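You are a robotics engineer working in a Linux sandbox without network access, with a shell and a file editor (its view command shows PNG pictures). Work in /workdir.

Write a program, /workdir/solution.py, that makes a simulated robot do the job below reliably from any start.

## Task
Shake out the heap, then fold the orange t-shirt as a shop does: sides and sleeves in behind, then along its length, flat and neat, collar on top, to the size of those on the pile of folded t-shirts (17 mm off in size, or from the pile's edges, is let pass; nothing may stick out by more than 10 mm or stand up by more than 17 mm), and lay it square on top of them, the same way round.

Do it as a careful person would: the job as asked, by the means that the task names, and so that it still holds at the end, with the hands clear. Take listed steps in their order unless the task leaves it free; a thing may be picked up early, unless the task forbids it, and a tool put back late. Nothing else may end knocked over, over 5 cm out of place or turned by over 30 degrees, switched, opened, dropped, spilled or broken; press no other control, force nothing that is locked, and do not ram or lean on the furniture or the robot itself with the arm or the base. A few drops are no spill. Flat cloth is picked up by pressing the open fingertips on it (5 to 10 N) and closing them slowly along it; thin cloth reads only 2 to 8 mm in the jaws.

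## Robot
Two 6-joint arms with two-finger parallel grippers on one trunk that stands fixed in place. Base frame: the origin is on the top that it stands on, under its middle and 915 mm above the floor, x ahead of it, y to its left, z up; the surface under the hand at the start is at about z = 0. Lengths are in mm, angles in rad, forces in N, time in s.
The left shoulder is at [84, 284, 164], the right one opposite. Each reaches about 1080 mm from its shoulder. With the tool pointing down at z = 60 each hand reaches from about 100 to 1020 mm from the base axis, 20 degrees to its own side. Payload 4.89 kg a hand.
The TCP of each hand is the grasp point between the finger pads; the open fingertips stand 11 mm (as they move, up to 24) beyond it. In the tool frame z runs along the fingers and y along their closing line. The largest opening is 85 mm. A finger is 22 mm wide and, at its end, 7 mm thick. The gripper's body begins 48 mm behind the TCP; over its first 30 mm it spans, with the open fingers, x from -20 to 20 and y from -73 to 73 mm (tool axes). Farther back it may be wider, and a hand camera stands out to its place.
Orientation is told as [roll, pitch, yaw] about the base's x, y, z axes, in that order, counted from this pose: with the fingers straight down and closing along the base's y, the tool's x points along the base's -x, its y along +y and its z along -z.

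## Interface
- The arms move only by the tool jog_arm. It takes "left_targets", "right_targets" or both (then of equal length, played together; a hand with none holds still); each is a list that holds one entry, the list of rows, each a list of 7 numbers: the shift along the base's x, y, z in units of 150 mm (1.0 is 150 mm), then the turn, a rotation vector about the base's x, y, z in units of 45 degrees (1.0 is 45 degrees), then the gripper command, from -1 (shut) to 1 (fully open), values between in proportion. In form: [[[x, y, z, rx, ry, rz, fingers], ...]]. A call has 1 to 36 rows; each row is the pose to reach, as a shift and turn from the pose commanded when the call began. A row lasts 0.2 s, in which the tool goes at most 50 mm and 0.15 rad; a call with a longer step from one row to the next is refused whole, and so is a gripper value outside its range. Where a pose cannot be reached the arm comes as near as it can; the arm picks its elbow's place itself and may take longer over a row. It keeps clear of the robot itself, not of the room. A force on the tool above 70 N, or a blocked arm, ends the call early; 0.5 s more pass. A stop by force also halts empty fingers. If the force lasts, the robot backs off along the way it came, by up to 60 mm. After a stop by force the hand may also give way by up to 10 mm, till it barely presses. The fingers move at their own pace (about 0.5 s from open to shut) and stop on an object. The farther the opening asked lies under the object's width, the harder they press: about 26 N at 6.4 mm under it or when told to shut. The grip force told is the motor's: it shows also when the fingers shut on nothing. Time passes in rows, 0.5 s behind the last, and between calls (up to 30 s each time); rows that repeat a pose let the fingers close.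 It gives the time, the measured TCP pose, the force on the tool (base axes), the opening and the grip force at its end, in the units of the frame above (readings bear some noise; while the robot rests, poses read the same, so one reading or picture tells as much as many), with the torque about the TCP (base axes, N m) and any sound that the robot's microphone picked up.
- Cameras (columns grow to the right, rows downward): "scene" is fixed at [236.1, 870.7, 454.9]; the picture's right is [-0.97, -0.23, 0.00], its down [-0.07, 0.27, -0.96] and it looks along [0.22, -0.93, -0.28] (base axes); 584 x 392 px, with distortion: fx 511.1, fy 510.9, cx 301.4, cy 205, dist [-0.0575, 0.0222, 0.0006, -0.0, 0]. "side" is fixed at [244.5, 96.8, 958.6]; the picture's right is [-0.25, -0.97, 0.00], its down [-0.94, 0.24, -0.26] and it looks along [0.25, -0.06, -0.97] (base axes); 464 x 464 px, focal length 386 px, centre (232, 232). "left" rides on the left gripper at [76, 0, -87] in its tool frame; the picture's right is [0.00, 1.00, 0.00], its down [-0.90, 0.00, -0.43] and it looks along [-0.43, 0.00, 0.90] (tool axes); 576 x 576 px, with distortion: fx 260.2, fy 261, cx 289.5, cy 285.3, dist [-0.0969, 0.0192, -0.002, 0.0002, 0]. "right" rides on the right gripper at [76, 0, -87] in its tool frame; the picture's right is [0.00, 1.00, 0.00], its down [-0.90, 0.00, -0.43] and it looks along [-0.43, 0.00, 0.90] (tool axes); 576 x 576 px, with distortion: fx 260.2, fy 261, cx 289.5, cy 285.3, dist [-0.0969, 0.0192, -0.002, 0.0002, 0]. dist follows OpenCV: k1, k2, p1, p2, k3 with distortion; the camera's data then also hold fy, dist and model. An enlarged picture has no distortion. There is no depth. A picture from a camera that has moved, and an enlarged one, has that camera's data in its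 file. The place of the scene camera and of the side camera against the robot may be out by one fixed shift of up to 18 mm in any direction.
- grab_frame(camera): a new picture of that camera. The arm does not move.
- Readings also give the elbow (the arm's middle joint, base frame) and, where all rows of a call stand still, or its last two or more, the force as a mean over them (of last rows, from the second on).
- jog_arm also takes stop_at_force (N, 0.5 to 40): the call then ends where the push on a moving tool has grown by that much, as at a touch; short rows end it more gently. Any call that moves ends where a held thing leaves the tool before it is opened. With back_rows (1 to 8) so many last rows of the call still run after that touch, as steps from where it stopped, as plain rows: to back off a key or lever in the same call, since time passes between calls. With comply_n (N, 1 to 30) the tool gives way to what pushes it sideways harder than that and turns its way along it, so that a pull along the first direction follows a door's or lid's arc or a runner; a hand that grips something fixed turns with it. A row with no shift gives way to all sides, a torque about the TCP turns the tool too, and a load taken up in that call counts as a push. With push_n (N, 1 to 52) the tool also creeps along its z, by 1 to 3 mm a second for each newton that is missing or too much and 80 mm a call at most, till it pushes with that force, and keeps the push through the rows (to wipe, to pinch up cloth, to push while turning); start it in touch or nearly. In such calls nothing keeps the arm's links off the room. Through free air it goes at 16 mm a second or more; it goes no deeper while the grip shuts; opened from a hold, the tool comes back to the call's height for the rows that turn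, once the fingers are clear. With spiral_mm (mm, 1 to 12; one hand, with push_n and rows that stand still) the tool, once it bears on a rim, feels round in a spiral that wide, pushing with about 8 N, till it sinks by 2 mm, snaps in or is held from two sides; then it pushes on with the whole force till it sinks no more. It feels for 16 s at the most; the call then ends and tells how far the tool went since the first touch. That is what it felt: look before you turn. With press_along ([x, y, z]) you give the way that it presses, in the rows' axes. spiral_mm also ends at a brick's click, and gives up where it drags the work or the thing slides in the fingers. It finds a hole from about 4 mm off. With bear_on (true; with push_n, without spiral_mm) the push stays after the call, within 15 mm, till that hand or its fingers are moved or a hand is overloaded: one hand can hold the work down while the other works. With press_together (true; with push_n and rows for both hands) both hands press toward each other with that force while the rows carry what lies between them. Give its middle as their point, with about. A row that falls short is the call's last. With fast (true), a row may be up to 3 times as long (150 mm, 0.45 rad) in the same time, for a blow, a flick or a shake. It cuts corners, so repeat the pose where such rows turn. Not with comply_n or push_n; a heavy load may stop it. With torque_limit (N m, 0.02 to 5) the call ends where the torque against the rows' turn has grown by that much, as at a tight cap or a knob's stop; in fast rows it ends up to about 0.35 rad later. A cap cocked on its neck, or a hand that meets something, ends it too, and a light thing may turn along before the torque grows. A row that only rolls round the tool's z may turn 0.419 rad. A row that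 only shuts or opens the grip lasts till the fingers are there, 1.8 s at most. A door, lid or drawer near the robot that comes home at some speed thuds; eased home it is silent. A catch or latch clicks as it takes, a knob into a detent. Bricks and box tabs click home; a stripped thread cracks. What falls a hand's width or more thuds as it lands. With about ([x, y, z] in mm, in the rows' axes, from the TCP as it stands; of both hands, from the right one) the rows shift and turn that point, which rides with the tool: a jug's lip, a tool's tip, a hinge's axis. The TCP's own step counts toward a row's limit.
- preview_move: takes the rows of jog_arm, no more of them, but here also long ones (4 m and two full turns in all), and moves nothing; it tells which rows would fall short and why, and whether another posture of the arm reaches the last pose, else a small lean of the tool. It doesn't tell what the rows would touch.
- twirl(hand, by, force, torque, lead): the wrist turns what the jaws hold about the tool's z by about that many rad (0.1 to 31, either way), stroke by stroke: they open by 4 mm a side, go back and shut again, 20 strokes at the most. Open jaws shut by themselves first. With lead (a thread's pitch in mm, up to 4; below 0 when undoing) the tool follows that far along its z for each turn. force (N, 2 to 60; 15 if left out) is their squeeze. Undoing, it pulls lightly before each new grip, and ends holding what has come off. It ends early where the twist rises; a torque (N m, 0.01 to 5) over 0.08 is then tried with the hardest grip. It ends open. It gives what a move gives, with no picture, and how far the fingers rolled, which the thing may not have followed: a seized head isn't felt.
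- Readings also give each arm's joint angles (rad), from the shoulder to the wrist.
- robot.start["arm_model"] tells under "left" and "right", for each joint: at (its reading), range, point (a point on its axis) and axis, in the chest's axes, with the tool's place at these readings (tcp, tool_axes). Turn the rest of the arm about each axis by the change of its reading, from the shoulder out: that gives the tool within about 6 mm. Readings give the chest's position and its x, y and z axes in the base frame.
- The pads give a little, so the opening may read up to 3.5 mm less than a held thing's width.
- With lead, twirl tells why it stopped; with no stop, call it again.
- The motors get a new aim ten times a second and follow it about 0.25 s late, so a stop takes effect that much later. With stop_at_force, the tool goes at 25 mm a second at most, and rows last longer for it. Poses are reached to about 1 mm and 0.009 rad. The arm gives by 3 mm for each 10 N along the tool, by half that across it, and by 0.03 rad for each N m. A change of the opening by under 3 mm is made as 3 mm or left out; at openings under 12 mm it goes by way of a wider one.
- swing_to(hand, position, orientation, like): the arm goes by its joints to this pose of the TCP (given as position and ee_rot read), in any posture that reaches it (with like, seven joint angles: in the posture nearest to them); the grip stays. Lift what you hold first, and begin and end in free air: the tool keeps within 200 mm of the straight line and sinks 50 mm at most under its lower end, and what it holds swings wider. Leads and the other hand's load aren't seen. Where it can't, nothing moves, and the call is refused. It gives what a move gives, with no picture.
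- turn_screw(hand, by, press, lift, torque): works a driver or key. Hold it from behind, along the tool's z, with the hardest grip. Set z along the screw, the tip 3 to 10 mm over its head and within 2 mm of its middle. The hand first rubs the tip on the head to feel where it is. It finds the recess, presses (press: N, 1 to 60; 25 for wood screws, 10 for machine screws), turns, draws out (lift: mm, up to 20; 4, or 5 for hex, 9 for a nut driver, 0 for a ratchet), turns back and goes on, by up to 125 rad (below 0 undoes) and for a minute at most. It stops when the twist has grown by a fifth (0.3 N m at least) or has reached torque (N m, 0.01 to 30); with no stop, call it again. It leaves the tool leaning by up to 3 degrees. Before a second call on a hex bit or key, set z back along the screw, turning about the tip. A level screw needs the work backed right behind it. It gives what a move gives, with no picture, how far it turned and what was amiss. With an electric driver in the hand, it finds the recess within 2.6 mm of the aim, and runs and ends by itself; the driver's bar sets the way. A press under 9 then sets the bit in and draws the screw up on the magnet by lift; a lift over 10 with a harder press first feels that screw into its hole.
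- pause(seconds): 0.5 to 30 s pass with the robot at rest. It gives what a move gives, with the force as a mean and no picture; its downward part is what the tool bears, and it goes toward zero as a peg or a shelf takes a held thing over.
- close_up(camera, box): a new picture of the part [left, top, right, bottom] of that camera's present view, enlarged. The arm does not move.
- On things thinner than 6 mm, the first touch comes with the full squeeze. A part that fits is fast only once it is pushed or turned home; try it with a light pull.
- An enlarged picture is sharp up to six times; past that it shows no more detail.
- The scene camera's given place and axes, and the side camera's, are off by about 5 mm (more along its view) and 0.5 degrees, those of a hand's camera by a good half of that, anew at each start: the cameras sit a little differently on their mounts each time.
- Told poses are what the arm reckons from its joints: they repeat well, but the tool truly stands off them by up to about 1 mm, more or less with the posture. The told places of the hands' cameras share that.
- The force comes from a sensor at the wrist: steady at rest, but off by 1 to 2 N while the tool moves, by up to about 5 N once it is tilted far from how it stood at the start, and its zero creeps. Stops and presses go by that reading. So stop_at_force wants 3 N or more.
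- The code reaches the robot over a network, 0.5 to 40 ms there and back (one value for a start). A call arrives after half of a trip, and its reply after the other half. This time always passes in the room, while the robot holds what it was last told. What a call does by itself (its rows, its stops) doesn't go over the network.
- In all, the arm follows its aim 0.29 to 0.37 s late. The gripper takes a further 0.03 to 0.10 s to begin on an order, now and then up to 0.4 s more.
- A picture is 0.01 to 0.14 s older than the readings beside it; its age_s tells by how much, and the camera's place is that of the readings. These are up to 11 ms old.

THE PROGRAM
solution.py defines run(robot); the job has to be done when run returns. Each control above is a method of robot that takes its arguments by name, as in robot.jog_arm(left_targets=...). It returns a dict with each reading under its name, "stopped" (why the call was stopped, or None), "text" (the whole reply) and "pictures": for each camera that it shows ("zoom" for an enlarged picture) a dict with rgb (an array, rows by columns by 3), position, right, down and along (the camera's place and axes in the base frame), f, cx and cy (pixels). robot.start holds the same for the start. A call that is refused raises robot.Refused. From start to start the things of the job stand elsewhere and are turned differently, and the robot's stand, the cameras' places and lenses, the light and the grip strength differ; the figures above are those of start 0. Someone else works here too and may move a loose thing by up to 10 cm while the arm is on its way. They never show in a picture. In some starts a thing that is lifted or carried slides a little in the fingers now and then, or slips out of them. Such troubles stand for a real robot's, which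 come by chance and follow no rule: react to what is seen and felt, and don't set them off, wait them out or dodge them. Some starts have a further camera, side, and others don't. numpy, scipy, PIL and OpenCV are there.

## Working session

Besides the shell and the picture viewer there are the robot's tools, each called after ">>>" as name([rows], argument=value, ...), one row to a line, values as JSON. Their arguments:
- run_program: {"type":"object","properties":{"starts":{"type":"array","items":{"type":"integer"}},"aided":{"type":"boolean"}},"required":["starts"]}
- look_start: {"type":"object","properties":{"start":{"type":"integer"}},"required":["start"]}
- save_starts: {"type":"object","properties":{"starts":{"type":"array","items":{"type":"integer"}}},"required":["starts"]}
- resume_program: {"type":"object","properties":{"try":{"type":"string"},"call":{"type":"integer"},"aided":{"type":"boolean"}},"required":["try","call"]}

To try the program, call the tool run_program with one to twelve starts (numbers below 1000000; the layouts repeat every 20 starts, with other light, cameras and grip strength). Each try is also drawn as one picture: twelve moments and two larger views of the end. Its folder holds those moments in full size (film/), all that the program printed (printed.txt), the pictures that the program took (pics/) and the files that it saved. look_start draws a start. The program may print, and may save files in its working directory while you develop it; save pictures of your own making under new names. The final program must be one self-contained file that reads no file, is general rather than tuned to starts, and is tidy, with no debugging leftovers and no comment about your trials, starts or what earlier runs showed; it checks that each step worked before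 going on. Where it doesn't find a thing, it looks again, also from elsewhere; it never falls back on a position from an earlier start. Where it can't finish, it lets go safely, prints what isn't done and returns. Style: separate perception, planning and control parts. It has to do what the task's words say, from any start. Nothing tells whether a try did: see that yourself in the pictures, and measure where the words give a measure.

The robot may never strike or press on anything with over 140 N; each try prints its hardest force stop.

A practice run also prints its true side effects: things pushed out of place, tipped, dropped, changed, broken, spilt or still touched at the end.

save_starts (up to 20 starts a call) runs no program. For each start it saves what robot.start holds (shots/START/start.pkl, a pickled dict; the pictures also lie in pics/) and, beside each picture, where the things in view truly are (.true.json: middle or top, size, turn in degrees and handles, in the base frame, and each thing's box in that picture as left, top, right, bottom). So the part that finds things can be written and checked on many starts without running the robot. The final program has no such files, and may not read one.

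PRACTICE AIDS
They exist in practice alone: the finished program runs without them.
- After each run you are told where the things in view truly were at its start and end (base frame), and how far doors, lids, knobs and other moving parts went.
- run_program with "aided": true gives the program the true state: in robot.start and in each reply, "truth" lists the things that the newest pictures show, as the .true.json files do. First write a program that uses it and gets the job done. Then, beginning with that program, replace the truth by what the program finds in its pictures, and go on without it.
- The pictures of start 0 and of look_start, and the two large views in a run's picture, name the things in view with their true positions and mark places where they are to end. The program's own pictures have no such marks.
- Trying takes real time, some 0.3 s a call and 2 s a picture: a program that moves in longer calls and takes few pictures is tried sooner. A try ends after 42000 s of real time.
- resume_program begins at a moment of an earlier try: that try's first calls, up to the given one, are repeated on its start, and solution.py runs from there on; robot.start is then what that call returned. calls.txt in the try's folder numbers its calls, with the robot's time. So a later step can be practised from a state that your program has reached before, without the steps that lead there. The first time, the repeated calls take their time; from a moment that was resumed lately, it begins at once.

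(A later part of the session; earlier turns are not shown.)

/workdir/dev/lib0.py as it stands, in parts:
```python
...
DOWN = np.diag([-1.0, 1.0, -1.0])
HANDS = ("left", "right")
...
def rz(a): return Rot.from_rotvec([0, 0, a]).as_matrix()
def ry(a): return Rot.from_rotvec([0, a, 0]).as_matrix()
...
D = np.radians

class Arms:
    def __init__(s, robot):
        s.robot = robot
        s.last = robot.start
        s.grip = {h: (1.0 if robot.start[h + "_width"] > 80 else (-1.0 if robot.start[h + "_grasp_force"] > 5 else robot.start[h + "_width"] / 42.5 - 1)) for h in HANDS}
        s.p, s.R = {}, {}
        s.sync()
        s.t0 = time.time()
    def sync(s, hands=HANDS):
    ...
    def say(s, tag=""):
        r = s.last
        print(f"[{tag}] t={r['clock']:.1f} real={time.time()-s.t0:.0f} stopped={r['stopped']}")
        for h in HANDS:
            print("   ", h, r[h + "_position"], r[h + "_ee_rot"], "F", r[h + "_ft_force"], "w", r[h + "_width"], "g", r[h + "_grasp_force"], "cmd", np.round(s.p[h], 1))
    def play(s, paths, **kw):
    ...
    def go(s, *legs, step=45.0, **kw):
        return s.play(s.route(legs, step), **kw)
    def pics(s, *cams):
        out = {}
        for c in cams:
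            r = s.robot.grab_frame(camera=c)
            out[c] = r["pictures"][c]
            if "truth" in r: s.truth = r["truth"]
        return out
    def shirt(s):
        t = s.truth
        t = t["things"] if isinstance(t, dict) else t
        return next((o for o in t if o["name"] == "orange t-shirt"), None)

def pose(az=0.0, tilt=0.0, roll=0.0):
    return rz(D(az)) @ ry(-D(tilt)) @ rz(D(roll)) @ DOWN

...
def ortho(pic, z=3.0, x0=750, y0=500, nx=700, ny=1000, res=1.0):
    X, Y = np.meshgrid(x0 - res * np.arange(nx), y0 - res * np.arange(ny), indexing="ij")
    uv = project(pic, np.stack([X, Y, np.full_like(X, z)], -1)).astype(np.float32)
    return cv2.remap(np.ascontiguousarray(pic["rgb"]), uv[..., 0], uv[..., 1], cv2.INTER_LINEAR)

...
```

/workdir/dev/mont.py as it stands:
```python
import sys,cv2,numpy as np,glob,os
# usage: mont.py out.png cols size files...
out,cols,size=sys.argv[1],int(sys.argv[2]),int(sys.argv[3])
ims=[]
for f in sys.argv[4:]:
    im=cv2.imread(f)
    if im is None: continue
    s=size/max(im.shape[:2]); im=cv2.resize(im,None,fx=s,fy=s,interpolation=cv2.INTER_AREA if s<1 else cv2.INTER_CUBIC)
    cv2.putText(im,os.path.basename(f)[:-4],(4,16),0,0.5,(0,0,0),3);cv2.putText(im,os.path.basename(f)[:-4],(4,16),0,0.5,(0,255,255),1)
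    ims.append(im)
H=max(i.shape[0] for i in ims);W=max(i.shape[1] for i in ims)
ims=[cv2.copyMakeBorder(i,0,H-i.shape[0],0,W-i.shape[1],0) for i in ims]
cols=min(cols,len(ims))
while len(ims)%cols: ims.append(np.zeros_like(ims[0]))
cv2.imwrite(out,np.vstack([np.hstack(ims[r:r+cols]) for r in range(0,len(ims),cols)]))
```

>>> run_program(starts=[2,8])

```text
start 2: the program ran to its end; ended at 39 s after 31 calls; force stops 0; side effects: none; picture: runs/003_start2/film.png
truly, at the start (base frame, mm): orange t-shirt middle [354.0, 77.0, 32.0], its own corners (two of the hem, then the upper outer ends) [[350.0, 156.0, 1.0], [358.0, 84.0, 1.0], [256.0, 28.0, 1.0], [431.0, 132.0, 1.0]], the middle of its top edge [332.0, -7.0, 5.0], 21% lying open; salad spinner lid middle [578.0, 530.0, 148.0], turned to -0.0 degrees (shut 0.0, open 100.0); salad spinner crank middle [580.0, 375.0, 69.0], turned to -0.0 degrees (shut 0.0, open 360.0); salad spinner basket middle [580.0, 530.0, 63.0], turned to 0.0 degrees (shut 0.0, open 90.0); salad spinner middle [580.0, 522.0, 70.0], turned -90.0 degrees; nutcracker lever middle [825.0, 384.0, 245.0], turned to 85.0 degrees (shut 0.0, open 85.0); ramekin middle [571.0, -223.0, 23.0], turned -116.0 degrees; paper towel roll middle [810.0, 509.0, 140.0], turned -2.0 degrees; sealed box of foil sheets middle [765.0, -100.0, 45.0], turned -76.0 degrees; walnut middle [658.0, 289.0, 14.0], turned -74.0 degrees; walnut middle [694.0, 209.0, 14.0], turned -62.0 degrees; folded blue t-shirt middle [273.0, 518.0, 31.0], turned -109.0 degrees; rinsed brussels sprout middle [782.0, 624.0, 16.0], turned 5.0 degrees; hand coffee mill crank middle [465.0, 810.0, 169.0], turned to 0.0 degrees (shut 0.0, open 360.0); folded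 green t-shirt middle [272.0, 514.0, 10.0], turned -111.0 degrees; nutcracker middle [826.0, 281.0, 37.0], turned 1.0 degrees
truly, at the end (base frame, mm): orange t-shirt middle [354.0, 77.0, 32.0], its own corners (two of the hem, then the upper outer ends) [[350.0, 156.0, 1.0], [358.0, 84.0, 1.0], [256.0, 28.0, 1.0], [431.0, 132.0, 1.0]], the middle of its top edge [332.0, -7.0, 5.0], 21% lying open; salad spinner lid middle [578.0, 530.0, 148.0], turned to -0.0 degrees (shut 0.0, open 100.0); ramekin middle [571.0, -223.0, 23.0], turned -116.0 degrees; salad spinner basket middle [580.0, 530.0, 63.0], turned to 0.0 degrees (shut 0.0, open 90.0); folded blue t-shirt middle [273.0, 518.0, 31.0], turned -109.0 degrees; salad spinner middle [580.0, 522.0, 70.0], turned -90.0 degrees; salad spinner crank middle [580.0, 375.0, 69.0], turned to -0.0 degrees (shut 0.0, open 360.0); folded green t-shirt middle [272.0, 514.0, 10.0], turned -111.0 degrees; hand coffee mill crank middle [465.0, 810.0, 169.0], turned to 0.0 degrees (shut 0.0, open 360.0); lid middle [265.0, 760.0, 56.0], turned -90.0 degrees; snap lid tub middle [265.0, 760.0, 29.0], turned -90.0 degrees; hand coffee mill middle [530.0, 810.0, 74.0], turned -90.0 degrees; hand coffee mill grounds drawer middle [502.0, 810.0, 35.0], slid to 0.0 (shut 0.0, open 75.0); nutcracker lever middle [825.0, 384.0, 245.0], turned to 85.0 degrees (shut 0.0, open 85.0)
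truly, parts that move: salad spinner lid turns from 0 (shut) to 100 (open) degrees: -0 at the start, -0 to -0 on the way, -0 at the end; salad spinner crank turns from 0 (shut) to 360 (open) degrees: -0 at the start, -0 to -0 on the way, -0 at the end; salad spinner basket turns from 0 (shut) to 90 (open) degrees: 0 at the start, 0 to 0 on the way, 0 at the end; nutcracker lever turns from 0 (shut) to 85 (open) degrees: 85 at the start, 85 to 85 on the way, 85 at the end; hand coffee mill crank turns from 0 (shut) to 360 (open) degrees: 0 at the start, 0 to 0 on the way, 0 at the end; hand coffee mill grounds drawer slides from 0 (shut) to 75 (open) mm: 0 at the start, 0 to 0 on the way, 0 at the end
 [0.0, 0.0, 0.0] F [-0.4, 0.8, 0.0] w 85.0 g 0.2 cmd [400. 500. 330.]
    right [330.2, -249.9, 23.5] [0.0, 0.002, 0.0] F [-2.0, -0.4, 7.2] w 30.1 g 0.4 cmd [ 330.3 -249.9   21.5]
[w15] t=28.6 real=64 stopped=None
    left [400.0, 499.3, 330.2] [0.0, 0.0, 0.0] F [0.0, 0.7, -0.1] w 85.0 g 0.1 cmd [400. 500. 330.]
    right [329.9, -249.9, 31.8] [0.0, 0.002, 0.0] F [0.0, -0.2, -0.4] w 14.3 g 0.0 cmd [ 330. -250.   32.]
[touch15] t=30.4 real=68 stopped=stopped in row 6 (right hand): the force on the tool changed by as much as was asked; the commanded pose now lies on the row's line, as far along as the tool got
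    left [400.0, 499.3, 330.2] [0.0, 0.0, 0.0] F [-0.2, 0.7, 0.0] w 85.0 g 0.1 cmd [400. 500. 330.]
    right [330.2, -249.7, 24.0] [0.0, 0.002, 0.0] F [0.2, -0.7, 0.6] w 14.3 g 0.0 cmd [ 330.2 -249.7   24. ]
[still15] t=31.4 real=70 stopped=None
    left [400.0, 499.3, 330.2] [0.0, 0.0, 0.0] F [-0.3, 0.6, 0.0] w 85.0 g 0.1 cmd [400. 500. 330.]
    right [330.1, -249.7, 24.0] [0.0, 0.002, 0.0] F [-0.1, -0.6, 0.5] w 14.3 g 0.2 cmd [ 330.2 -249.7   24. ]
[2 deeper15] t=32.6 real=72 stopped=None
    left [400.0, 499.3, 330.2] [0.0, 0.0, 0.0] F [-0.2, 0.7, 0.1] w 85.0 g 0.1 cmd [400. 500. 330.]
    right [330.1, -249.7, 23.9] [0.0, 0.002, 0.0] F [-2.1, -1.0, 6.7] w 14.3 g 0.0 cmd [ 330.2 -249.7   22. ]
[w0] t=33.8 real=76 stopped=None
    left [400.0, 499.3, 330.2] [0.0, 0.0, 0.0] F [0.2, 0.8, 0.1] w 85.0 g 0.1 cmd [400. 500. 330.]
    right [329.3, -250.3, 32.1] [-0.002, -0.009, 0.0] F [0.4, -0.3, -0.1] w 0.0 g 33.3 cmd [ 330. -250.   32.]
[touch0] t=35.6 real=80 stopped=stopped in row 6 (right hand): the force on the tool changed by as much as was asked; the commanded pose now lies on the row's line, as far along as the tool got
    left [400.0, 499.3, 330.2] [0.0, 0.0, 0.0] F [0.1, 0.9, 0.2] w 85.0 g 0.0 cmd [400. 500. 330.]
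    right [329.2, -250.4, 23.8] [-0.002, -0.009, 0.0] F [0.7, 0.1, 1.5] w 0.0 g 34.2 cmd [ 329.2 -250.4   23.8]
[still0] t=36.6 real=83 stopped=None
    left [400.0, 499.3, 330.2] [0.0, 0.0, 0.0] F [-0.1, 0.7, -0.1] w 85.0 g 0.0 cmd [400. 500. 330.]
    right [329.2, -250.4, 23.8] [-0.002, -0.009, 0.0] F [0.2, -0.1, 1.4] w 0.0 g 33.8 cmd [ 329.2 -250.4   23.8]
[2 deeper0] t=37.9 real=86 stopped=None
    left [399.9, 499.3, 330.2] [0.0, 0.0, 0.0] F [-0.3, 0.5, 0.1] w 85.0 g 0.1 cmd [400. 500. 330.]
    right [329.5, -250.2, 23.7] [-0.002, -0.007, 0.0] F [-1.4, -0.8, 7.3] w 0.0 g 33.5 cmd [ 329.2 -250.4   21.8]
wall 1798557570.452043

start 8: the program ran to its end; ended at 41 s after 31 calls; force stops 0; side effects: none; picture: runs/003_start8/film.png
truly, at the start (base frame, mm): orange t-shirt middle [354.0, 77.0, 32.0], its own corners (two of the hem, then the upper outer ends) [[350.0, 156.0, 1.0], [358.0, 84.0, 1.0], [256.0, 28.0, 1.0], [431.0, 132.0, 1.0]], the middle of its top edge [332.0, -7.0, 5.0], 21% lying open; salad spinner lid middle [578.0, 530.0, 148.0], turned to -0.0 degrees (shut 0.0, open 100.0); nutcracker lever middle [833.0, 378.0, 245.0], turned to 85.0 degrees (shut 0.0, open 85.0); salad spinner crank middle [580.0, 375.0, 69.0], turned to -0.0 degrees (shut 0.0, open 360.0); paper towel roll middle [800.0, 505.0, 140.0], turned 1.0 degrees; salad spinner basket middle [580.0, 530.0, 63.0], turned to -0.0 degrees (shut 0.0, open 90.0); salad spinner middle [580.0, 522.0, 70.0], turned -90.0 degrees; walnut middle [668.0, 274.0, 14.0], turned -103.0 degrees; walnut middle [687.0, 206.0, 14.0], turned -50.0 degrees; ramekin middle [563.0, -242.0, 23.0], turned -112.0 degrees; nutcracker middle [828.0, 275.0, 37.0], turned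 -2.0 degrees; walnut middle [701.0, 148.0, 14.0], turned -4.0 degrees; sealed box of foil sheets middle [765.0, -100.0, 45.0], turned -76.0 degrees; rinsed brussels sprout middle [781.0, 648.0, 16.0], turned 1.0 degrees; folded blue t-shirt middle [360.0, 621.0, 26.0], turned -94.0 degrees
truly, at the end (base frame, mm): orange t-shirt middle [354.0, 77.0, 32.0], its own corners (two of the hem, then the upper outer ends) [[350.0, 156.0, 1.0], [358.0, 84.0, 1.0], [256.0, 28.0, 1.0], [431.0, 132.0, 1.0]], the middle of its top edge [332.0, -7.0, 5.0], 21% lying open; salad spinner lid middle [578.0, 530.0, 148.0], turned to -0.0 degrees (shut 0.0, open 100.0); ramekin middle [563.0, -242.0, 23.0], turned -112.0 degrees; salad spinner basket middle [580.0, 530.0, 63.0], turned to -0.0 degrees (shut 0.0, open 90.0); folded blue t-shirt middle [360.0, 621.0, 26.0], turned -94.0 degrees; salad spinner middle [580.0, 522.0, 70.0], turned -90.0 degrees; salad spinner crank middle [580.0, 375.0, 69.0], turned to -0.0 degrees (shut 0.0, open 360.0); folded green t-shirt middle [266.0, 514.0, 10.0], turned -95.0 degrees; hand coffee mill crank middle [465.0, 810.0, 169.0], turned to 0.0 degrees (shut 0.0, open 360.0); lid middle [266.0, 764.0, 56.0], turned -89.0 degrees; snap lid tub middle [266.0, 764.0, 29.0], turned -89.0 degrees; hand coffee mill middle [530.0, 810.0, 74.0], turned -90.0 degrees; hand coffee mill grounds drawer middle [502.0, 810.0, 35.0], slid to 0.0 (shut 0.0, open 75.0); paper towel roll middle [800.0, 505.0, 140.0], turned 1.0 degrees
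truly, parts that move: salad spinner lid turns from 0 (shut) to 100 (open) degrees: -0 at the start, -0 to -0 on the way, -0 at the end; nutcracker lever turns from 0 (shut) to 85 (open) degrees: 85 at the start, 85 to 85 on the way, 85 at the end; salad spinner crank turns from 0 (shut) to 360 (open) degrees: -0 at the start, -0 to -0 on the way, -0 at the end; salad spinner basket turns from 0 (shut) to 90 (open) degrees: -0 at the start, -0 to -0 on the way, -0 at the end; hand coffee mill crank turns from 0 (shut) to 360 (open) degrees: 0 at the start, 0 to 0 on the way, 0 at the end; hand coffee mill grounds drawer slides from 0 (shut) to 75 (open) mm: 0 at the start, 0 to 0 on the way, 0 at the end
   right [330.7, -249.8, 23.7] [-0.002, 0.005, -0.002] F [-1.8, -0.3, 6.1] w 30.1 g 0.3 cmd [ 330.8 -249.8   21.7]
[w15] t=30.1 real=66 stopped=None
    left [399.8, 500.1, 329.7] [-0.002, 0.0, 0.002] F [-0.1, -0.1, 0.2] w 85.1 g 0.1 cmd [400. 500. 330.]
    right [329.6, -249.9, 31.5] [0.002, -0.005, 0.005] F [-0.4, -0.4, -0.8] w 14.7 g 0.0 cmd [ 330. -250.   32.]
[touch15] t=31.9 real=70 stopped=stopped in row 6 (right hand): the force on the tool changed by as much as was asked; the commanded pose now lies on the row's line, as far along as the tool got
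    left [399.7, 500.1, 329.7] [-0.002, 0.0, 0.002] F [0.0, -0.1, 0.1] w 85.1 g 0.0 cmd [400. 500. 330.]
    right [329.5, -249.7, 24.5] [0.0, -0.005, 0.005] F [0.4, -0.2, 0.8] w 14.7 g 0.0 cmd [ 329.5 -249.7   24.5]
[still15] t=33.0 real=72 stopped=None
    left [399.7, 500.1, 329.7] [-0.002, 0.0, 0.002] F [-0.1, -0.2, 0.2] w 85.1 g 0.0 cmd [400. 500. 330.]
    right [329.5, -249.7, 24.5] [0.002, -0.005, 0.005] F [0.2, -0.2, 0.6] w 14.7 g 0.1 cmd [ 329.5 -249.7   24.5]
[2 deeper15] t=34.2 real=74 stopped=None
    left [399.7, 500.1, 329.7] [-0.002, 0.0, 0.002] F [-0.1, -0.1, 0.2] w 85.1 g 0.0 cmd [400. 500. 330.]
    right [329.6, -249.6, 24.4] [0.0, -0.004, 0.003] F [-1.2, 0.0, 6.3] w 14.7 g 0.1 cmd [ 329.5 -249.7   22.5]
[w0] t=35.5 real=77 stopped=None
    left [399.8, 500.1, 329.7] [-0.002, 0.0, 0.002] F [0.0, -0.1, 0.3] w 85.1 g 0.0 cmd [400. 500. 330.]
    right [329.6, -249.8, 31.8] [0.002, 0.004, -0.002] F [0.1, -0.5, -0.4] w 0.0 g 32.5 cmd [ 330. -250.   32.]
[touch0] t=37.4 real=81 stopped=stopped in row 6 (right hand): the force on the tool changed by as much as was asked; the commanded pose now lies on the row's line, as far along as the tool got
    left [399.7, 500.1, 329.7] [-0.002, 0.0, 0.002] F [-0.2, -0.3, 0.3] w 85.1 g 0.1 cmd [400. 500. 330.]
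    right [330.0, -249.7, 24.1] [0.002, 0.004, -0.002] F [0.1, -0.1, 0.3] w 0.0 g 32.5 cmd [ 330.  -249.7   24.1]
[still0] t=38.4 real=84 stopped=None
    left [399.7, 500.1, 329.7] [-0.002, 0.0, 0.002] F [0.0, -0.1, 0.3] w 85.1 g 0.1 cmd [400. 500. 330.]
    right [329.9, -249.6, 24.1] [0.002, 0.004, -0.002] F [0.4, 0.0, 0.2] w 0.0 g 31.8 cmd [ 330.  -249.7   24.1]
[2 deeper0] t=39.7 real=87 stopped=None
    left [399.7, 500.1, 329.7] [-0.002, 0.0, 0.002] F [-0.3, -0.3, 0.0] w 85.1 g 0.0 cmd [400. 500. 330.]
    right [329.9, -249.9, 24.1] [0.004, 0.002, -0.002] F [-1.0, 2.6, 5.8] w 0.0 g 32.3 cmd [ 330.  -249.7   22.1]
wall 1798557569.1372137
```

```bash
cd /workdir; ls runs; grep -h wall runs/*/printed.txt; grep -v "^    left" runs/*start2/printed.txt
```

```text
002_start0
003_start2
003_start8
wall 1798557480.2212532
wall 1798557570.452043
wall 1798557478.7666464
wall 1798557569.1372137
wall 1798557480.2212532
[look] t=1.4 real=3 stopped=None
    right [379.2, -200.0, 499.8] [0.0, -0.004, 0.0] F [0.5, -0.6, -0.2] w 85.0 g 0.2 cmd [ 380. -200.  500.]
[pile] t=4.1 real=11 stopped=None
    right [329.3, -250.3, 100.2] [0.002, 0.002, 0.0] F [0.3, -1.0, 0.2] w 85.0 g 0.0 cmd [ 330. -250.  100.]
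[w85] t=5.6 real=15 stopped=None
    right [330.0, -250.4, 31.9] [0.0, 0.002, 0.0] F [0.0, -0.5, 0.6] w 85.0 g 0.0 cmd [ 330. -250.   32.]
[touch85] t=8.7 real=22 stopped=stopped in row 13 (right hand): the force on the tool changed by as much as was asked; the commanded pose now lies on the row's line, as far along as the tool got
    right [329.9, -250.1, 10.5] [0.0, 0.002, 0.0] F [0.1, -0.2, 1.7] w 85.0 g 0.3 cmd [ 329.9 -250.1   10.5]
[still85] t=9.7 real=24 stopped=None
    right [329.9, -250.1, 10.5] [0.0, 0.002, 0.0] F [0.1, -0.2, 1.2] w 85.0 g 0.1 cmd [ 329.9 -250.1   10.5]
[2 deeper85] t=10.9 real=27 stopped=None
    right [329.9, -250.1, 10.4] [0.0, 0.002, 0.0] F [-1.7, -0.4, 7.0] w 85.8 g 0.8 cmd [ 329.9 -250.1    8.5]
[w60] t=12.2 real=29 stopped=None
    right [330.1, -250.1, 32.3] [0.002, 0.0, 0.0] F [0.4, 0.0, -0.3] w 59.5 g 0.1 cmd [ 330. -250.   32.]
[touch60] t=14.4 real=34 stopped=stopped in row 9 (right hand): the force on the tool changed by as much as was asked; the commanded pose now lies on the row's line, as far along as the tool got
    right [330.1, -249.8, 18.7] [0.0, 0.0, 0.0] F [0.2, 0.1, 1.1] w 59.5 g 0.1 cmd [ 330.1 -249.8   18.7]
[still60] t=15.4 real=36 stopped=None
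    right [330.1, -249.8, 18.7] [0.002, 0.0, 0.0] F [-0.1, 0.0, 1.3] w 59.5 g 0.1 cmd [ 330.1 -249.8   18.7]
[2 deeper60] t=16.6 real=38 stopped=None
    right [330.1, -249.8, 18.6] [0.0, 0.0, 0.0] F [-1.5, -0.1, 7.0] w 59.8 g 0.8 cmd [ 330.1 -249.8   16.7]
[w45] t=17.9 real=41 stopped=None
    right [329.9, -250.2, 31.8] [0.0, 0.0, 0.0] F [0.2, -0.4, -0.5] w 45.1 g 0.0 cmd [ 330. -250.   32.]
[touch45] t=19.9 real=45 stopped=stopped in row 7 (right hand): the force on the tool changed by as much as was asked; the commanded pose now lies on the row's line, as far along as the tool got
    right [329.7, -250.3, 21.5] [0.0, 0.0, 0.0] F [0.3, -0.5, 0.8] w 45.1 g 0.0 cmd [ 329.7 -250.3   21.5]
[still45] t=20.9 real=47 stopped=None
    right [329.7, -250.2, 21.5] [0.0, 0.0, 0.0] F [0.1, -0.4, 0.7] w 45.1 g 0.0 cmd [ 329.7 -250.3   21.5]
[2 deeper45] t=22.1 real=50 stopped=None
    right [329.7, -250.2, 21.5] [0.0, 0.0, 0.0] F [-1.6, -0.7, 6.7] w 45.5 g 0.1 cmd [ 329.7 -250.3   19.5]
[w30] t=23.3 real=53 stopped=None
    right [330.1, -250.0, 31.9] [0.0, 0.0, 0.0] F [0.0, -0.3, -0.5] w 30.1 g 0.0 cmd [ 330. -250.   32.]
[touch30] t=25.1 real=56 stopped=stopped in row 6 (right hand): the force on the tool changed by as much as was asked; the commanded pose now lies on the row's line, as far along as the tool got
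    right [330.3, -249.9, 23.5] [0.0, 0.002, 0.0] F [0.0, -0.3, 1.2] w 30.1 g 0.1 cmd [ 330.3 -249.9   23.5]
[still30] t=26.1 real=59 stopped=None
    right [330.2, -249.9, 23.5] [0.0, 0.0, 0.0] F [0.0, -0.4, 1.2] w 30.1 g 0.0 cmd [ 330.3 -249.9   23.5]
[2 deeper30] t=27.4 real=61 stopped=None
    right [330.2, -249.9, 23.5] [0.0, 0.002, 0.0] F [-2.0, -0.4, 7.2] w 30.1 g 0.4 cmd [ 330.3 -249.9   21.5]
[w15] t=28.6 real=64 stopped=None
    right [329.9, -249.9, 31.8] [0.0, 0.002, 0.0] F [0.0, -0.2, -0.4] w 14.3 g 0.0 cmd [ 330. -250.   32.]
[touch15] t=30.4 real=68 stopped=stopped in row 6 (right hand): the force on the tool changed by as much as was asked; the commanded pose now lies on the row's line, as far along as the tool got
    right [330.2, -249.7, 24.0] [0.0, 0.002, 0.0] F [0.2, -0.7, 0.6] w 14.3 g 0.0 cmd [ 330.2 -249.7   24. ]
[still15] t=31.4 real=70 stopped=None
    right [330.1, -249.7, 24.0] [0.0, 0.002, 0.0] F [-0.1, -0.6, 0.5] w 14.3 g 0.2 cmd [ 330.2 -249.7   24. ]
[2 deeper15] t=32.6 real=72 stopped=None
    right [330.1, -249.7, 23.9] [0.0, 0.002, 0.0] F [-2.1, -1.0, 6.7] w 14.3 g 0.0 cmd [ 330.2 -249.7   22. ]
[w0] t=33.8 real=76 stopped=None
    right [329.3, -250.3, 32.1] [-0.002, -0.009, 0.0] F [0.4, -0.3, -0.1] w 0.0 g 33.3 cmd [ 330. -250.   32.]
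[touch0] t=35.6 real=80 stopped=stopped in row 6 (right hand): the force on the tool changed by as much as was asked; the commanded pose now lies on the row's line, as far along as the tool got
    right [329.2, -250.4, 23.8] [-0.002, -0.009, 0.0] F [0.7, 0.1, 1.5] w 0.0 g 34.2 cmd [ 329.2 -250.4   23.8]
[still0] t=36.6 real=83 stopped=None
    right [329.2, -250.4, 23.8] [-0.002, -0.009, 0.0] F [0.2, -0.1, 1.4] w 0.0 g 33.8 cmd [ 329.2 -250.4   23.8]
[2 deeper0] t=37.9 real=86 stopped=None
    right [329.5, -250.2, 23.7] [-0.002, -0.007, 0.0] F [-1.4, -0.8, 7.3] w 0.0 g 33.5 cmd [ 329.2 -250.4   21.8]
wall 1798557570.452043
```

```bash
cd /workdir && ls runs/003_start2/pics; python3 dev/mont.py /tmp/m.png 4 480 runs/003_start2/pics/00[1-9]*.png runs/003_start8/pics/00[1-9]*.png; cat runs/003_start2/pics/*zoom*.json
```

```text
000_left.json
000_left.png
000_right.json
000_right.png
000_scene.json
000_scene.png
000_side.json
000_side.png
002_left.json
002_left.png
003_right.json
003_right.png
005_left.json
005_left.png
006_zoom.json
006_zoom.png
{"position": [323.8, 500.2, 416.0], "right": [-0.0008, 1.0, -0.002], "down": [0.9019, 0.0016, 0.4319], "along": [0.4319, -0.0015, -0.9019], "f": 418.5, "cx": 287.3, "cy": 479.3, "age_s": 0.034}
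```

View /tmp/m.png

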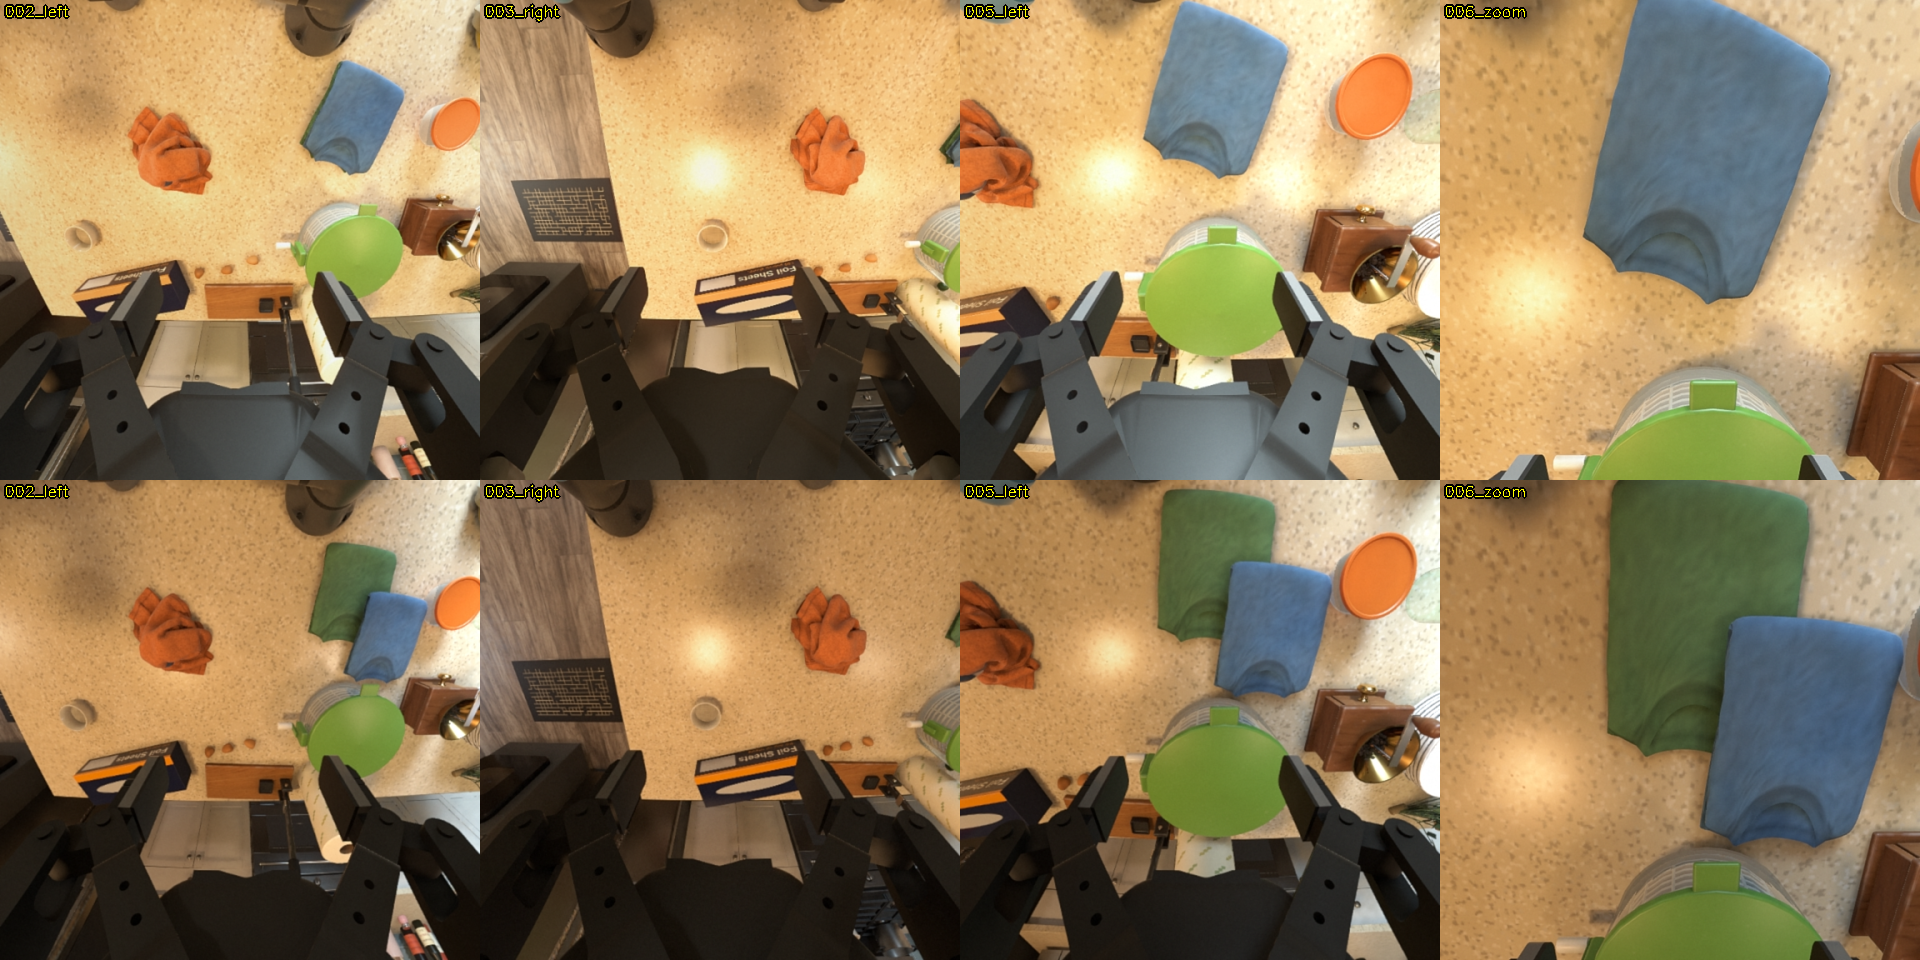

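```bash
cd /workdir && python3 - <<'E'
s=open('dev/lib0.py').read()
s=s.replace('''        print(f"[{tag}] t={r['clock']:.1f} real={time.time()-s.t0:.0f} stopped={r['stopped']}")
        for h in HANDS:
            print("   ", h, r[h + "_position"], r[h + "_ee_rot"], "F", r[h + "_ft_force"], "w", r[h + "_width"], "g", r[h + "_grasp_force"], "cmd", np.round(s.p[h], 1))''',
'''        log(f"[{tag}] t={r['clock']:.1f} real={time.time()-s.t0:.0f}", r['stopped'] or "", *[l for l in r["text"].splitlines() if "reach" in l or "sound" in l])
        log("   ", *[f"{h[0].upper()} {np.round(r[h + '_position']).astype(int)} F{r[h + '_ft_force']} w{r[h + '_width']} g{r[h + '_grasp_force']}" for h in HANDS])''')
s=s.replace('class Arms:','''def log(*a):
    with open("log.txt", "a") as f: print(*a, file=f)

def G(w): return w / 42.5 - 1
def tip(w): return float(np.interp(w, [0, 15, 30, 45, 60, 85], [24.2, 24.2, 23.8, 21.8, 19.0, 10.9]))

class Arms:''')
s+='''
X0, Y0, RES = 700.0, 420.0, 2.0
def shirt_mask(pic, z=5.0):
    o = ortho(pic, z, X0, Y0, 330, 450, RES).astype(np.float32)
    m = (o[..., 1] < 0.58 * o[..., 0]) & (o[..., 0] > 25)
    m[:int((X0 - 645) / RES)] = False
    m = cv2.morphologyEx(m.astype(np.uint8), cv2.MORPH_OPEN, np.ones((2, 2), np.uint8))
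    n, lab, st, _ = cv2.connectedComponentsWithStats(m)
    if n < 2: return m > 2
    return lab == 1 + np.argmax(st[1:, 4])
def pts_of(m):
    i, j = np.nonzero(m)
    return np.stack([X0 - RES * i, Y0 - RES * j], 1)
def T(A):
    o = A.shirt()
    if o: log("    truth", np.array(o["own_corners"]).astype(int).tolist(), "neck", o["neck"], "open", o["lies_open"], "top", o["top_z"])
    return o
'''
open('dev/lib0.py','w').write(s)
E
cat > dev/e3.py <<'E'
SG = {"left": 1, "right": -1}
OTHER = {"left": "right", "right": "left"}
def look_pose(h): return ([380, SG[h] * 330, 450], DOWN, 1.0)
def grasp_R(h, close_dir):
    a = np.degrees(np.arctan2(close_dir[1], close_dir[0])) - 90
    n = -SG[h] * 35
    a = (a - n + 90) % 180 - 90 + n
    return pose(a)
def pinch(A, h, p, R, w0=45, press=2.0, also={}):
    A.go({h: ([*p, 90], R, G(w0)), **also, "turn": 0.4}, step=110, fast=True)
    legs = [{h: ([*p, 40],), "n": 2}, {h: ([*p, tip(w0) - press + 2],), "n": 2}]
    for w in np.linspace(w0, 0, 5)[1:]:
        legs.append({h: ([*p, tip(w) - press + 2 * w / w0], None, G(w)), "n": 1})
    legs.append({h: ([*p, tip(0) - press + 0.5],), "n": 2})
    A.go(*legs)
    A.say("pinched")
def tilted(h, R, t): 
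    az = -SG[h] * D(55)
    return rz(az) @ ry(-D(t)) @ rz(-az) @ R
def hang_lay(A, h):
    s = SG[h]; R = pose(-s * 60)
    top = np.array([330, -s * 120, 640.])
    A.go({h: (A.p[h] + [0, 0, 150],), "step": 60}, {h: (top, tilted(h, R, 45)), "turn": 0.3, "step": 90},
         *[{h: (top + [0, 0, dz],), "n": 1} for dz in (60, -80, 60, -80, 60, -80, 0, 0, 0)], fast=True)
    A.say("shaken"); A.pics(OTHER[h]); T(A)
    A.go({h: ([330, -s * 220, 540],), "step": 60}, {h: ([330, s * 330, 70], pose(0)), "turn": 0.3, "step": 70}, fast=True)
    A.say("laid")
def far_tip(pic, frm):
    P = pts_of(shirt_mask(pic))
    d = np.linalg.norm(P - frm, axis=1)
    t = P[np.argmax(d)]
    near = P[np.linalg.norm(P - t, axis=1) < 45]
    u = near.mean(0) - t; u /= np.linalg.norm(u)
    log("    tip", t, "len", d.max().round(), "dir", u.round(2))
    return t + 24 * u, np.array([-u[1], u[0]])
def run(robot):
    A = Arms(robot)
    A.go({"right": ([380, -50, 450], DOWN), "left": look_pose("left")}, step=130, fast=True)
    pic = A.pics("right")["right"]; T(A)
    P = pts_of(shirt_mask(pic))
    p, c = far_tip(pic, P.mean(0) + [10, 20])
    h = "right"
    pinch(A, h, p, grasp_R(h, c))
    A.pics(h)
    for k in range(2):
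        hang_lay(A, h)
        o = OTHER[h]
        pic = A.pics(o)[o]; T(A)
        p, c = far_tip(pic, A.p[h][:2])
        if k == 0:
            A.go({h: (None, None, 1.0), "n": 1}, {h: (A.p[h] + [0, 0, 100],), "n": 2})
            pinch(A, o, p, grasp_R(o, c), also={h: look_pose(h)})
        else:
            pinch(A, o, p, grasp_R(o, c))
        A.pics(o)
        h = o
    span = np.linalg.norm(A.p["left"] - A.p["right"])
    A.go({h: ([330, SG[h] * span / 2, 450], DOWN) for h in HANDS}, step=60, fast=True)
    A.say("both up"); A.pics("left", "scene", "side"); T(A)
    A.go({h: ([330, SG[h] * (span / 2 + 15), 450], DOWN) for h in HANDS}, {"left": (None,), "n": 2})
    A.say("stretch"); A.pics("left"); T(A)
    A.go({h: ([550, A.p[h][1], 330],) for h in HANDS}, {h: ([200, A.p[h][1], 45],) for h in HANDS}, step=70, fast=True)
    A.go({h: (None, None, G(50)) for h in HANDS}, {h: (A.p[h] + [0, 0, 80],) for h in HANDS}, {h: ([380, SG[h] * 200, 480], DOWN, 1.0) for h in HANDS}, step=100, fast=True)
    A.say("end"); A.pics("left", "right", "side"); T(A)
E
cat dev/lib0.py dev/e3.py > solution.py
```

```text
(no output)
```

>>> run_program(starts=[0,2,4,7], aided=true)

```text
start 0: the program ran to its end; ended at 50 s after 31 calls; force stops 0; side effects: none; picture: runs/004_start0/film.png
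truly, at the start (base frame, mm): orange t-shirt middle [358.0, 80.0, 35.0], its own corners (two of the hem, then the upper outer ends) [[402.0, 73.0, 1.0], [352.0, 53.0, 2.0], [242.0, 70.0, 1.0], [398.0, 138.0, 1.0]], the middle of its top edge [329.0, 81.0, 56.0], 18% lying open; salad spinner lid middle [578.0, 530.0, 148.0], turned to -0.0 degrees (shut 0.0, open 100.0); salad spinner crank middle [580.0, 375.0, 69.0], turned to -0.0 degrees (shut 0.0, open 360.0); nutcracker lever middle [832.0, 358.0, 245.0], turned to 85.0 degrees (shut 0.0, open 85.0); salad spinner basket middle [580.0, 530.0, 63.0], turned to 0.0 degrees (shut 0.0, open 90.0); salad spinner middle [580.0, 522.0, 70.0], turned -90.0 degrees; paper towel roll middle [792.0, 495.0, 140.0], turned -3.0 degrees; walnut middle [680.0, 289.0, 14.0], turned -80.0 degrees; sealed box of foil sheets middle [765.0, -100.0, 45.0], turned -76.0 degrees; ramekin middle [592.0, -240.0, 23.0], turned -102.0 degrees; walnut middle [697.0, 217.0, 14.0], turned -59.0 degrees; walnut middle [674.0, 141.0, 14.0], turned 8.0 degrees; nutcracker middle [825.0, 255.0, 37.0], turned -4.0 degrees; folded blue t-shirt middle [299.0, 514.0, 31.0], turned -85.0 degrees; folded green t-shirt middle [304.0, 513.0, 10.0], turned -86.0 degrees
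truly, at the end (base frame, mm): orange t-shirt middle [283.0, -6.0, 6.0], its own corners (two of the hem, then the upper outer ends) [[168.0, 249.0, 2.0], [324.0, 37.0, 2.0], [169.0, -243.0, 4.0], [485.0, 105.0, 13.0]], the middle of its top edge [402.0, -138.0, 2.0], 68% lying open
truly, parts that move: salad spinner lid turns from 0 (shut) to 100 (open) degrees: -0 at the start, -0 to -0 on the way, -0 at the end; salad spinner crank turns from 0 (shut) to 360 (open) degrees: -0 at the start, -0 to -0 on the way, -0 at the end; nutcracker lever turns from 0 (shut) to 85 (open) degrees: 85 at the start, 85 to 85 on the way, 85 at the end; salad spinner basket turns from 0 (shut) to 90 (open) degrees: 0 at the start, 0 to 0 on the way, 0 at the end

start 2: the program ran to its end; ended at 57 s after 31 calls; force stops 0; side effects: none; picture: runs/004_start2/film.png
truly, at the start (base frame, mm): orange t-shirt middle [354.0, 77.0, 32.0], its own corners (two of the hem, then the upper outer ends) [[350.0, 156.0, 1.0], [358.0, 84.0, 1.0], [256.0, 28.0, 1.0], [431.0, 132.0, 1.0]], the middle of its top edge [332.0, -7.0, 5.0], 21% lying open; salad spinner lid middle [578.0, 530.0, 148.0], turned to -0.0 degrees (shut 0.0, open 100.0); salad spinner crank middle [580.0, 375.0, 69.0], turned to -0.0 degrees (shut 0.0, open 360.0); salad spinner basket middle [580.0, 530.0, 63.0], turned to 0.0 degrees (shut 0.0, open 90.0); salad spinner middle [580.0, 522.0, 70.0], turned -90.0 degrees; nutcracker lever middle [825.0, 384.0, 245.0], turned to 85.0 degrees (shut 0.0, open 85.0); ramekin middle [571.0, -223.0, 23.0], turned -116.0 degrees; paper towel roll middle [810.0, 509.0, 140.0], turned -2.0 degrees; sealed box of foil sheets middle [765.0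, -100.0, 45.0], turned -76.0 degrees; walnut middle [658.0, 289.0, 14.0], turned -74.0 degrees; walnut middle [694.0, 209.0, 14.0], turned -62.0 degrees; folded blue t-shirt middle [273.0, 518.0, 31.0], turned -109.0 degrees; rinsed brussels sprout middle [782.0, 624.0, 16.0], turned 5.0 degrees; hand coffee mill crank middle [465.0, 810.0, 169.0], turned to 0.0 degrees (shut 0.0, open 360.0); folded green t-shirt middle [272.0, 514.0, 10.0], turned -111.0 degrees; nutcracker middle [826.0, 281.0, 37.0], turned 1.0 degrees
truly, at the end (base frame, mm): orange t-shirt middle [282.0, 14.0, 7.0], its own corners (two of the hem, then the upper outer ends) [[187.0, 273.0, 2.0], [300.0, 66.0, 1.0], [240.0, -223.0, 12.0], [486.0, 107.0, 4.0]], the middle of its top edge [384.0, -127.0, 2.0], 62% lying open
truly, parts that move: salad spinner lid turns from 0 (shut) to 100 (open) degrees: -0 at the start, -0 to -0 on the way, -0 at the end; salad spinner crank turns from 0 (shut) to 360 (open) degrees: -0 at the start, -0 to -0 on the way, -0 at the end; salad spinner basket turns from 0 (shut) to 90 (open) degrees: 0 at the start, 0 to 0 on the way, 0 at the end; nutcracker lever turns from 0 (shut) to 85 (open) degrees: 85 at the start, 85 to 85 on the way, 85 at the end; hand coffee mill crank turns from 0 (shut) to 360 (open) degrees: 0 at the start, 0 to 0 on the way, 0 at the end

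start 4: the program ran to its end; ended at 46 s after 31 calls; force stops 0; side effects: none; picture: runs/004_start4/film.png
truly, at the start (base frame, mm): orange t-shirt middle [332.0, 80.0, 35.0], its own corners (two of the hem, then the upper outer ends) [[288.0, 87.0, 1.0], [338.0, 107.0, 2.0], [448.0, 89.0, 1.0], [292.0, 22.0, 1.0]], the middle of its top edge [362.0, 79.0, 56.0], 18% lying open; salad spinner lid middle [578.0, 530.0, 148.0], turned to -0.0 degrees (shut 0.0, open 100.0); salad spinner crank middle [580.0, 375.0, 69.0], turned to -0.0 degrees (shut 0.0, open 360.0); salad spinner basket middle [580.0, 530.0, 63.0], turned to 0.0 degrees (shut 0.0, open 90.0); salad spinner middle [580.0, 522.0, 70.0], turned -90.0 degrees; nutcracker lever middle [827.0, 362.0, 245.0], turned to 85.0 degrees (shut 0.0, open 85.0); walnut middle [665.0, 292.0, 14.0], turned -57.0 degrees; sealed box of foil sheets middle [765.0, -100.0, 45.0], turned -76.0 degrees; paper towel roll middle [809.0, 497.0, 140.0], turned -1.0 degrees; ramekin middle [540.0, -270.0, 23.0], turned -103.0 degrees; walnut middle [687.0, 141.0, 14.0], turned 1.0 degrees; walnut middle [686.0, 211.0, 14.0], turned -31.0 degrees; folded blue t-shirt middle [284.0, 533.0, 31.0], turned -103.0 degrees; folded green t-shirt middle [284.0, 525.0, 10.0], turned -105.0 degrees; nutcracker middle [826.0, 259.0, 37.0], turned -1.0 degrees
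truly, at the end (base frame, mm): orange t-shirt middle [264.0, -7.0, 7.0], its own corners (two of the hem, then the upper outer ends) [[359.0, 158.0, 9.0], [230.0, 195.0, 1.0], [424.0, -39.0, 10.0], [354.0, -175.0, 2.0]], the middle of its top edge [216.0, -190.0, 8.0], 52% lying open
truly, parts that move: salad spinner lid turns from 0 (shut) to 100 (open) degrees: -0 at the start, -0 to -0 on the way, -0 at the end; salad spinner crank turns from 0 (shut) to 360 (open) degrees: -0 at the start, -0 to -0 on the way, -0 at the end; salad spinner basket turns from 0 (shut) to 90 (open) degrees: 0 at the start, 0 to 0 on the way, 0 at the end; nutcracker lever turns from 0 (shut) to 85 (open) degrees: 85 at the start, 85 to 85 on the way, 85 at the end

start 7: the program ran to its end; ended at 47 s after 31 calls; force stops 0; side effects: none; picture: runs/004_start7/film.png
truly, at the start (base frame, mm): orange t-shirt middle [336.0, 83.0, 32.0], its own corners (two of the hem, then the upper outer ends) [[340.0, 4.0, 1.0], [332.0, 76.0, 1.0], [434.0, 132.0, 1.0], [259.0, 28.0, 1.0]], the middle of its top edge [358.0, 167.0, 5.0], 21% lying open; salad spinner lid middle [578.0, 530.0, 148.0], turned to -0.0 degrees (shut 0.0, open 100.0); salad spinner crank middle [580.0, 375.0, 69.0], turned to -0.0 degrees (shut 0.0, open 360.0); salad spinner basket middle [580.0, 530.0, 63.0], turned to 0.0 degrees (shut 0.0, open 90.0); salad spinner middle [580.0, 522.0, 70.0], turned -90.0 degrees; nutcracker lever middle [824.0, 374.0, 245.0], turned to 85.0 degrees (shut 0.0, open 85.0); paper towel roll middle [790.0, 501.0, 140.0], turned -1.0 degrees; sealed box of foil sheets middle [765.0, -100.0, 45.0], turned -76.0 degrees; ramekin middle [582.0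, -240.0, 23.0], turned -79.0 degrees; folded blue t-shirt middle [305.0, 506.0, 31.0], turned -86.0 degrees; walnut middle [707.0, 128.0, 14.0], turned -10.0 degrees; hand coffee mill crank middle [465.0, 810.0, 169.0], turned to 0.0 degrees (shut 0.0, open 360.0); walnut middle [659.0, 272.0, 14.0], turned -75.0 degrees; folded green t-shirt middle [309.0, 504.0, 10.0], turned -87.0 degrees; walnut middle [687.0, 206.0, 14.0], turned -50.0 degrees
truly, at the end (base frame, mm): orange t-shirt middle [300.0, 17.0, 8.0], its own corners (two of the hem, then the upper outer ends) [[509.0, -111.0, 5.0], [473.0, 199.0, 3.0], [183.0, 200.0, 4.0], [181.0, -206.0, 7.0]], the middle of its top edge [292.0, 6.0, 2.0], 66% lying open
truly, parts that move: salad spinner lid turns from 0 (shut) to 100 (open) degrees: -0 at the start, -0 to -0 on the way, -0 at the end; salad spinner crank turns from 0 (shut) to 360 (open) degrees: -0 at the start, -0 to -0 on the way, -0 at the end; salad spinner basket turns from 0 (shut) to 90 (open) degrees: 0 at the start, 0 to 0 on the way, 0 at the end; nutcracker lever turns from 0 (shut) to 85 (open) degrees: 85 at the start, 85 to 85 on the way, 85 at the end; hand coffee mill crank turns from 0 (shut) to 360 (open) degrees: 0 at the start, 0 to 0 on the way, 0 at the end
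```

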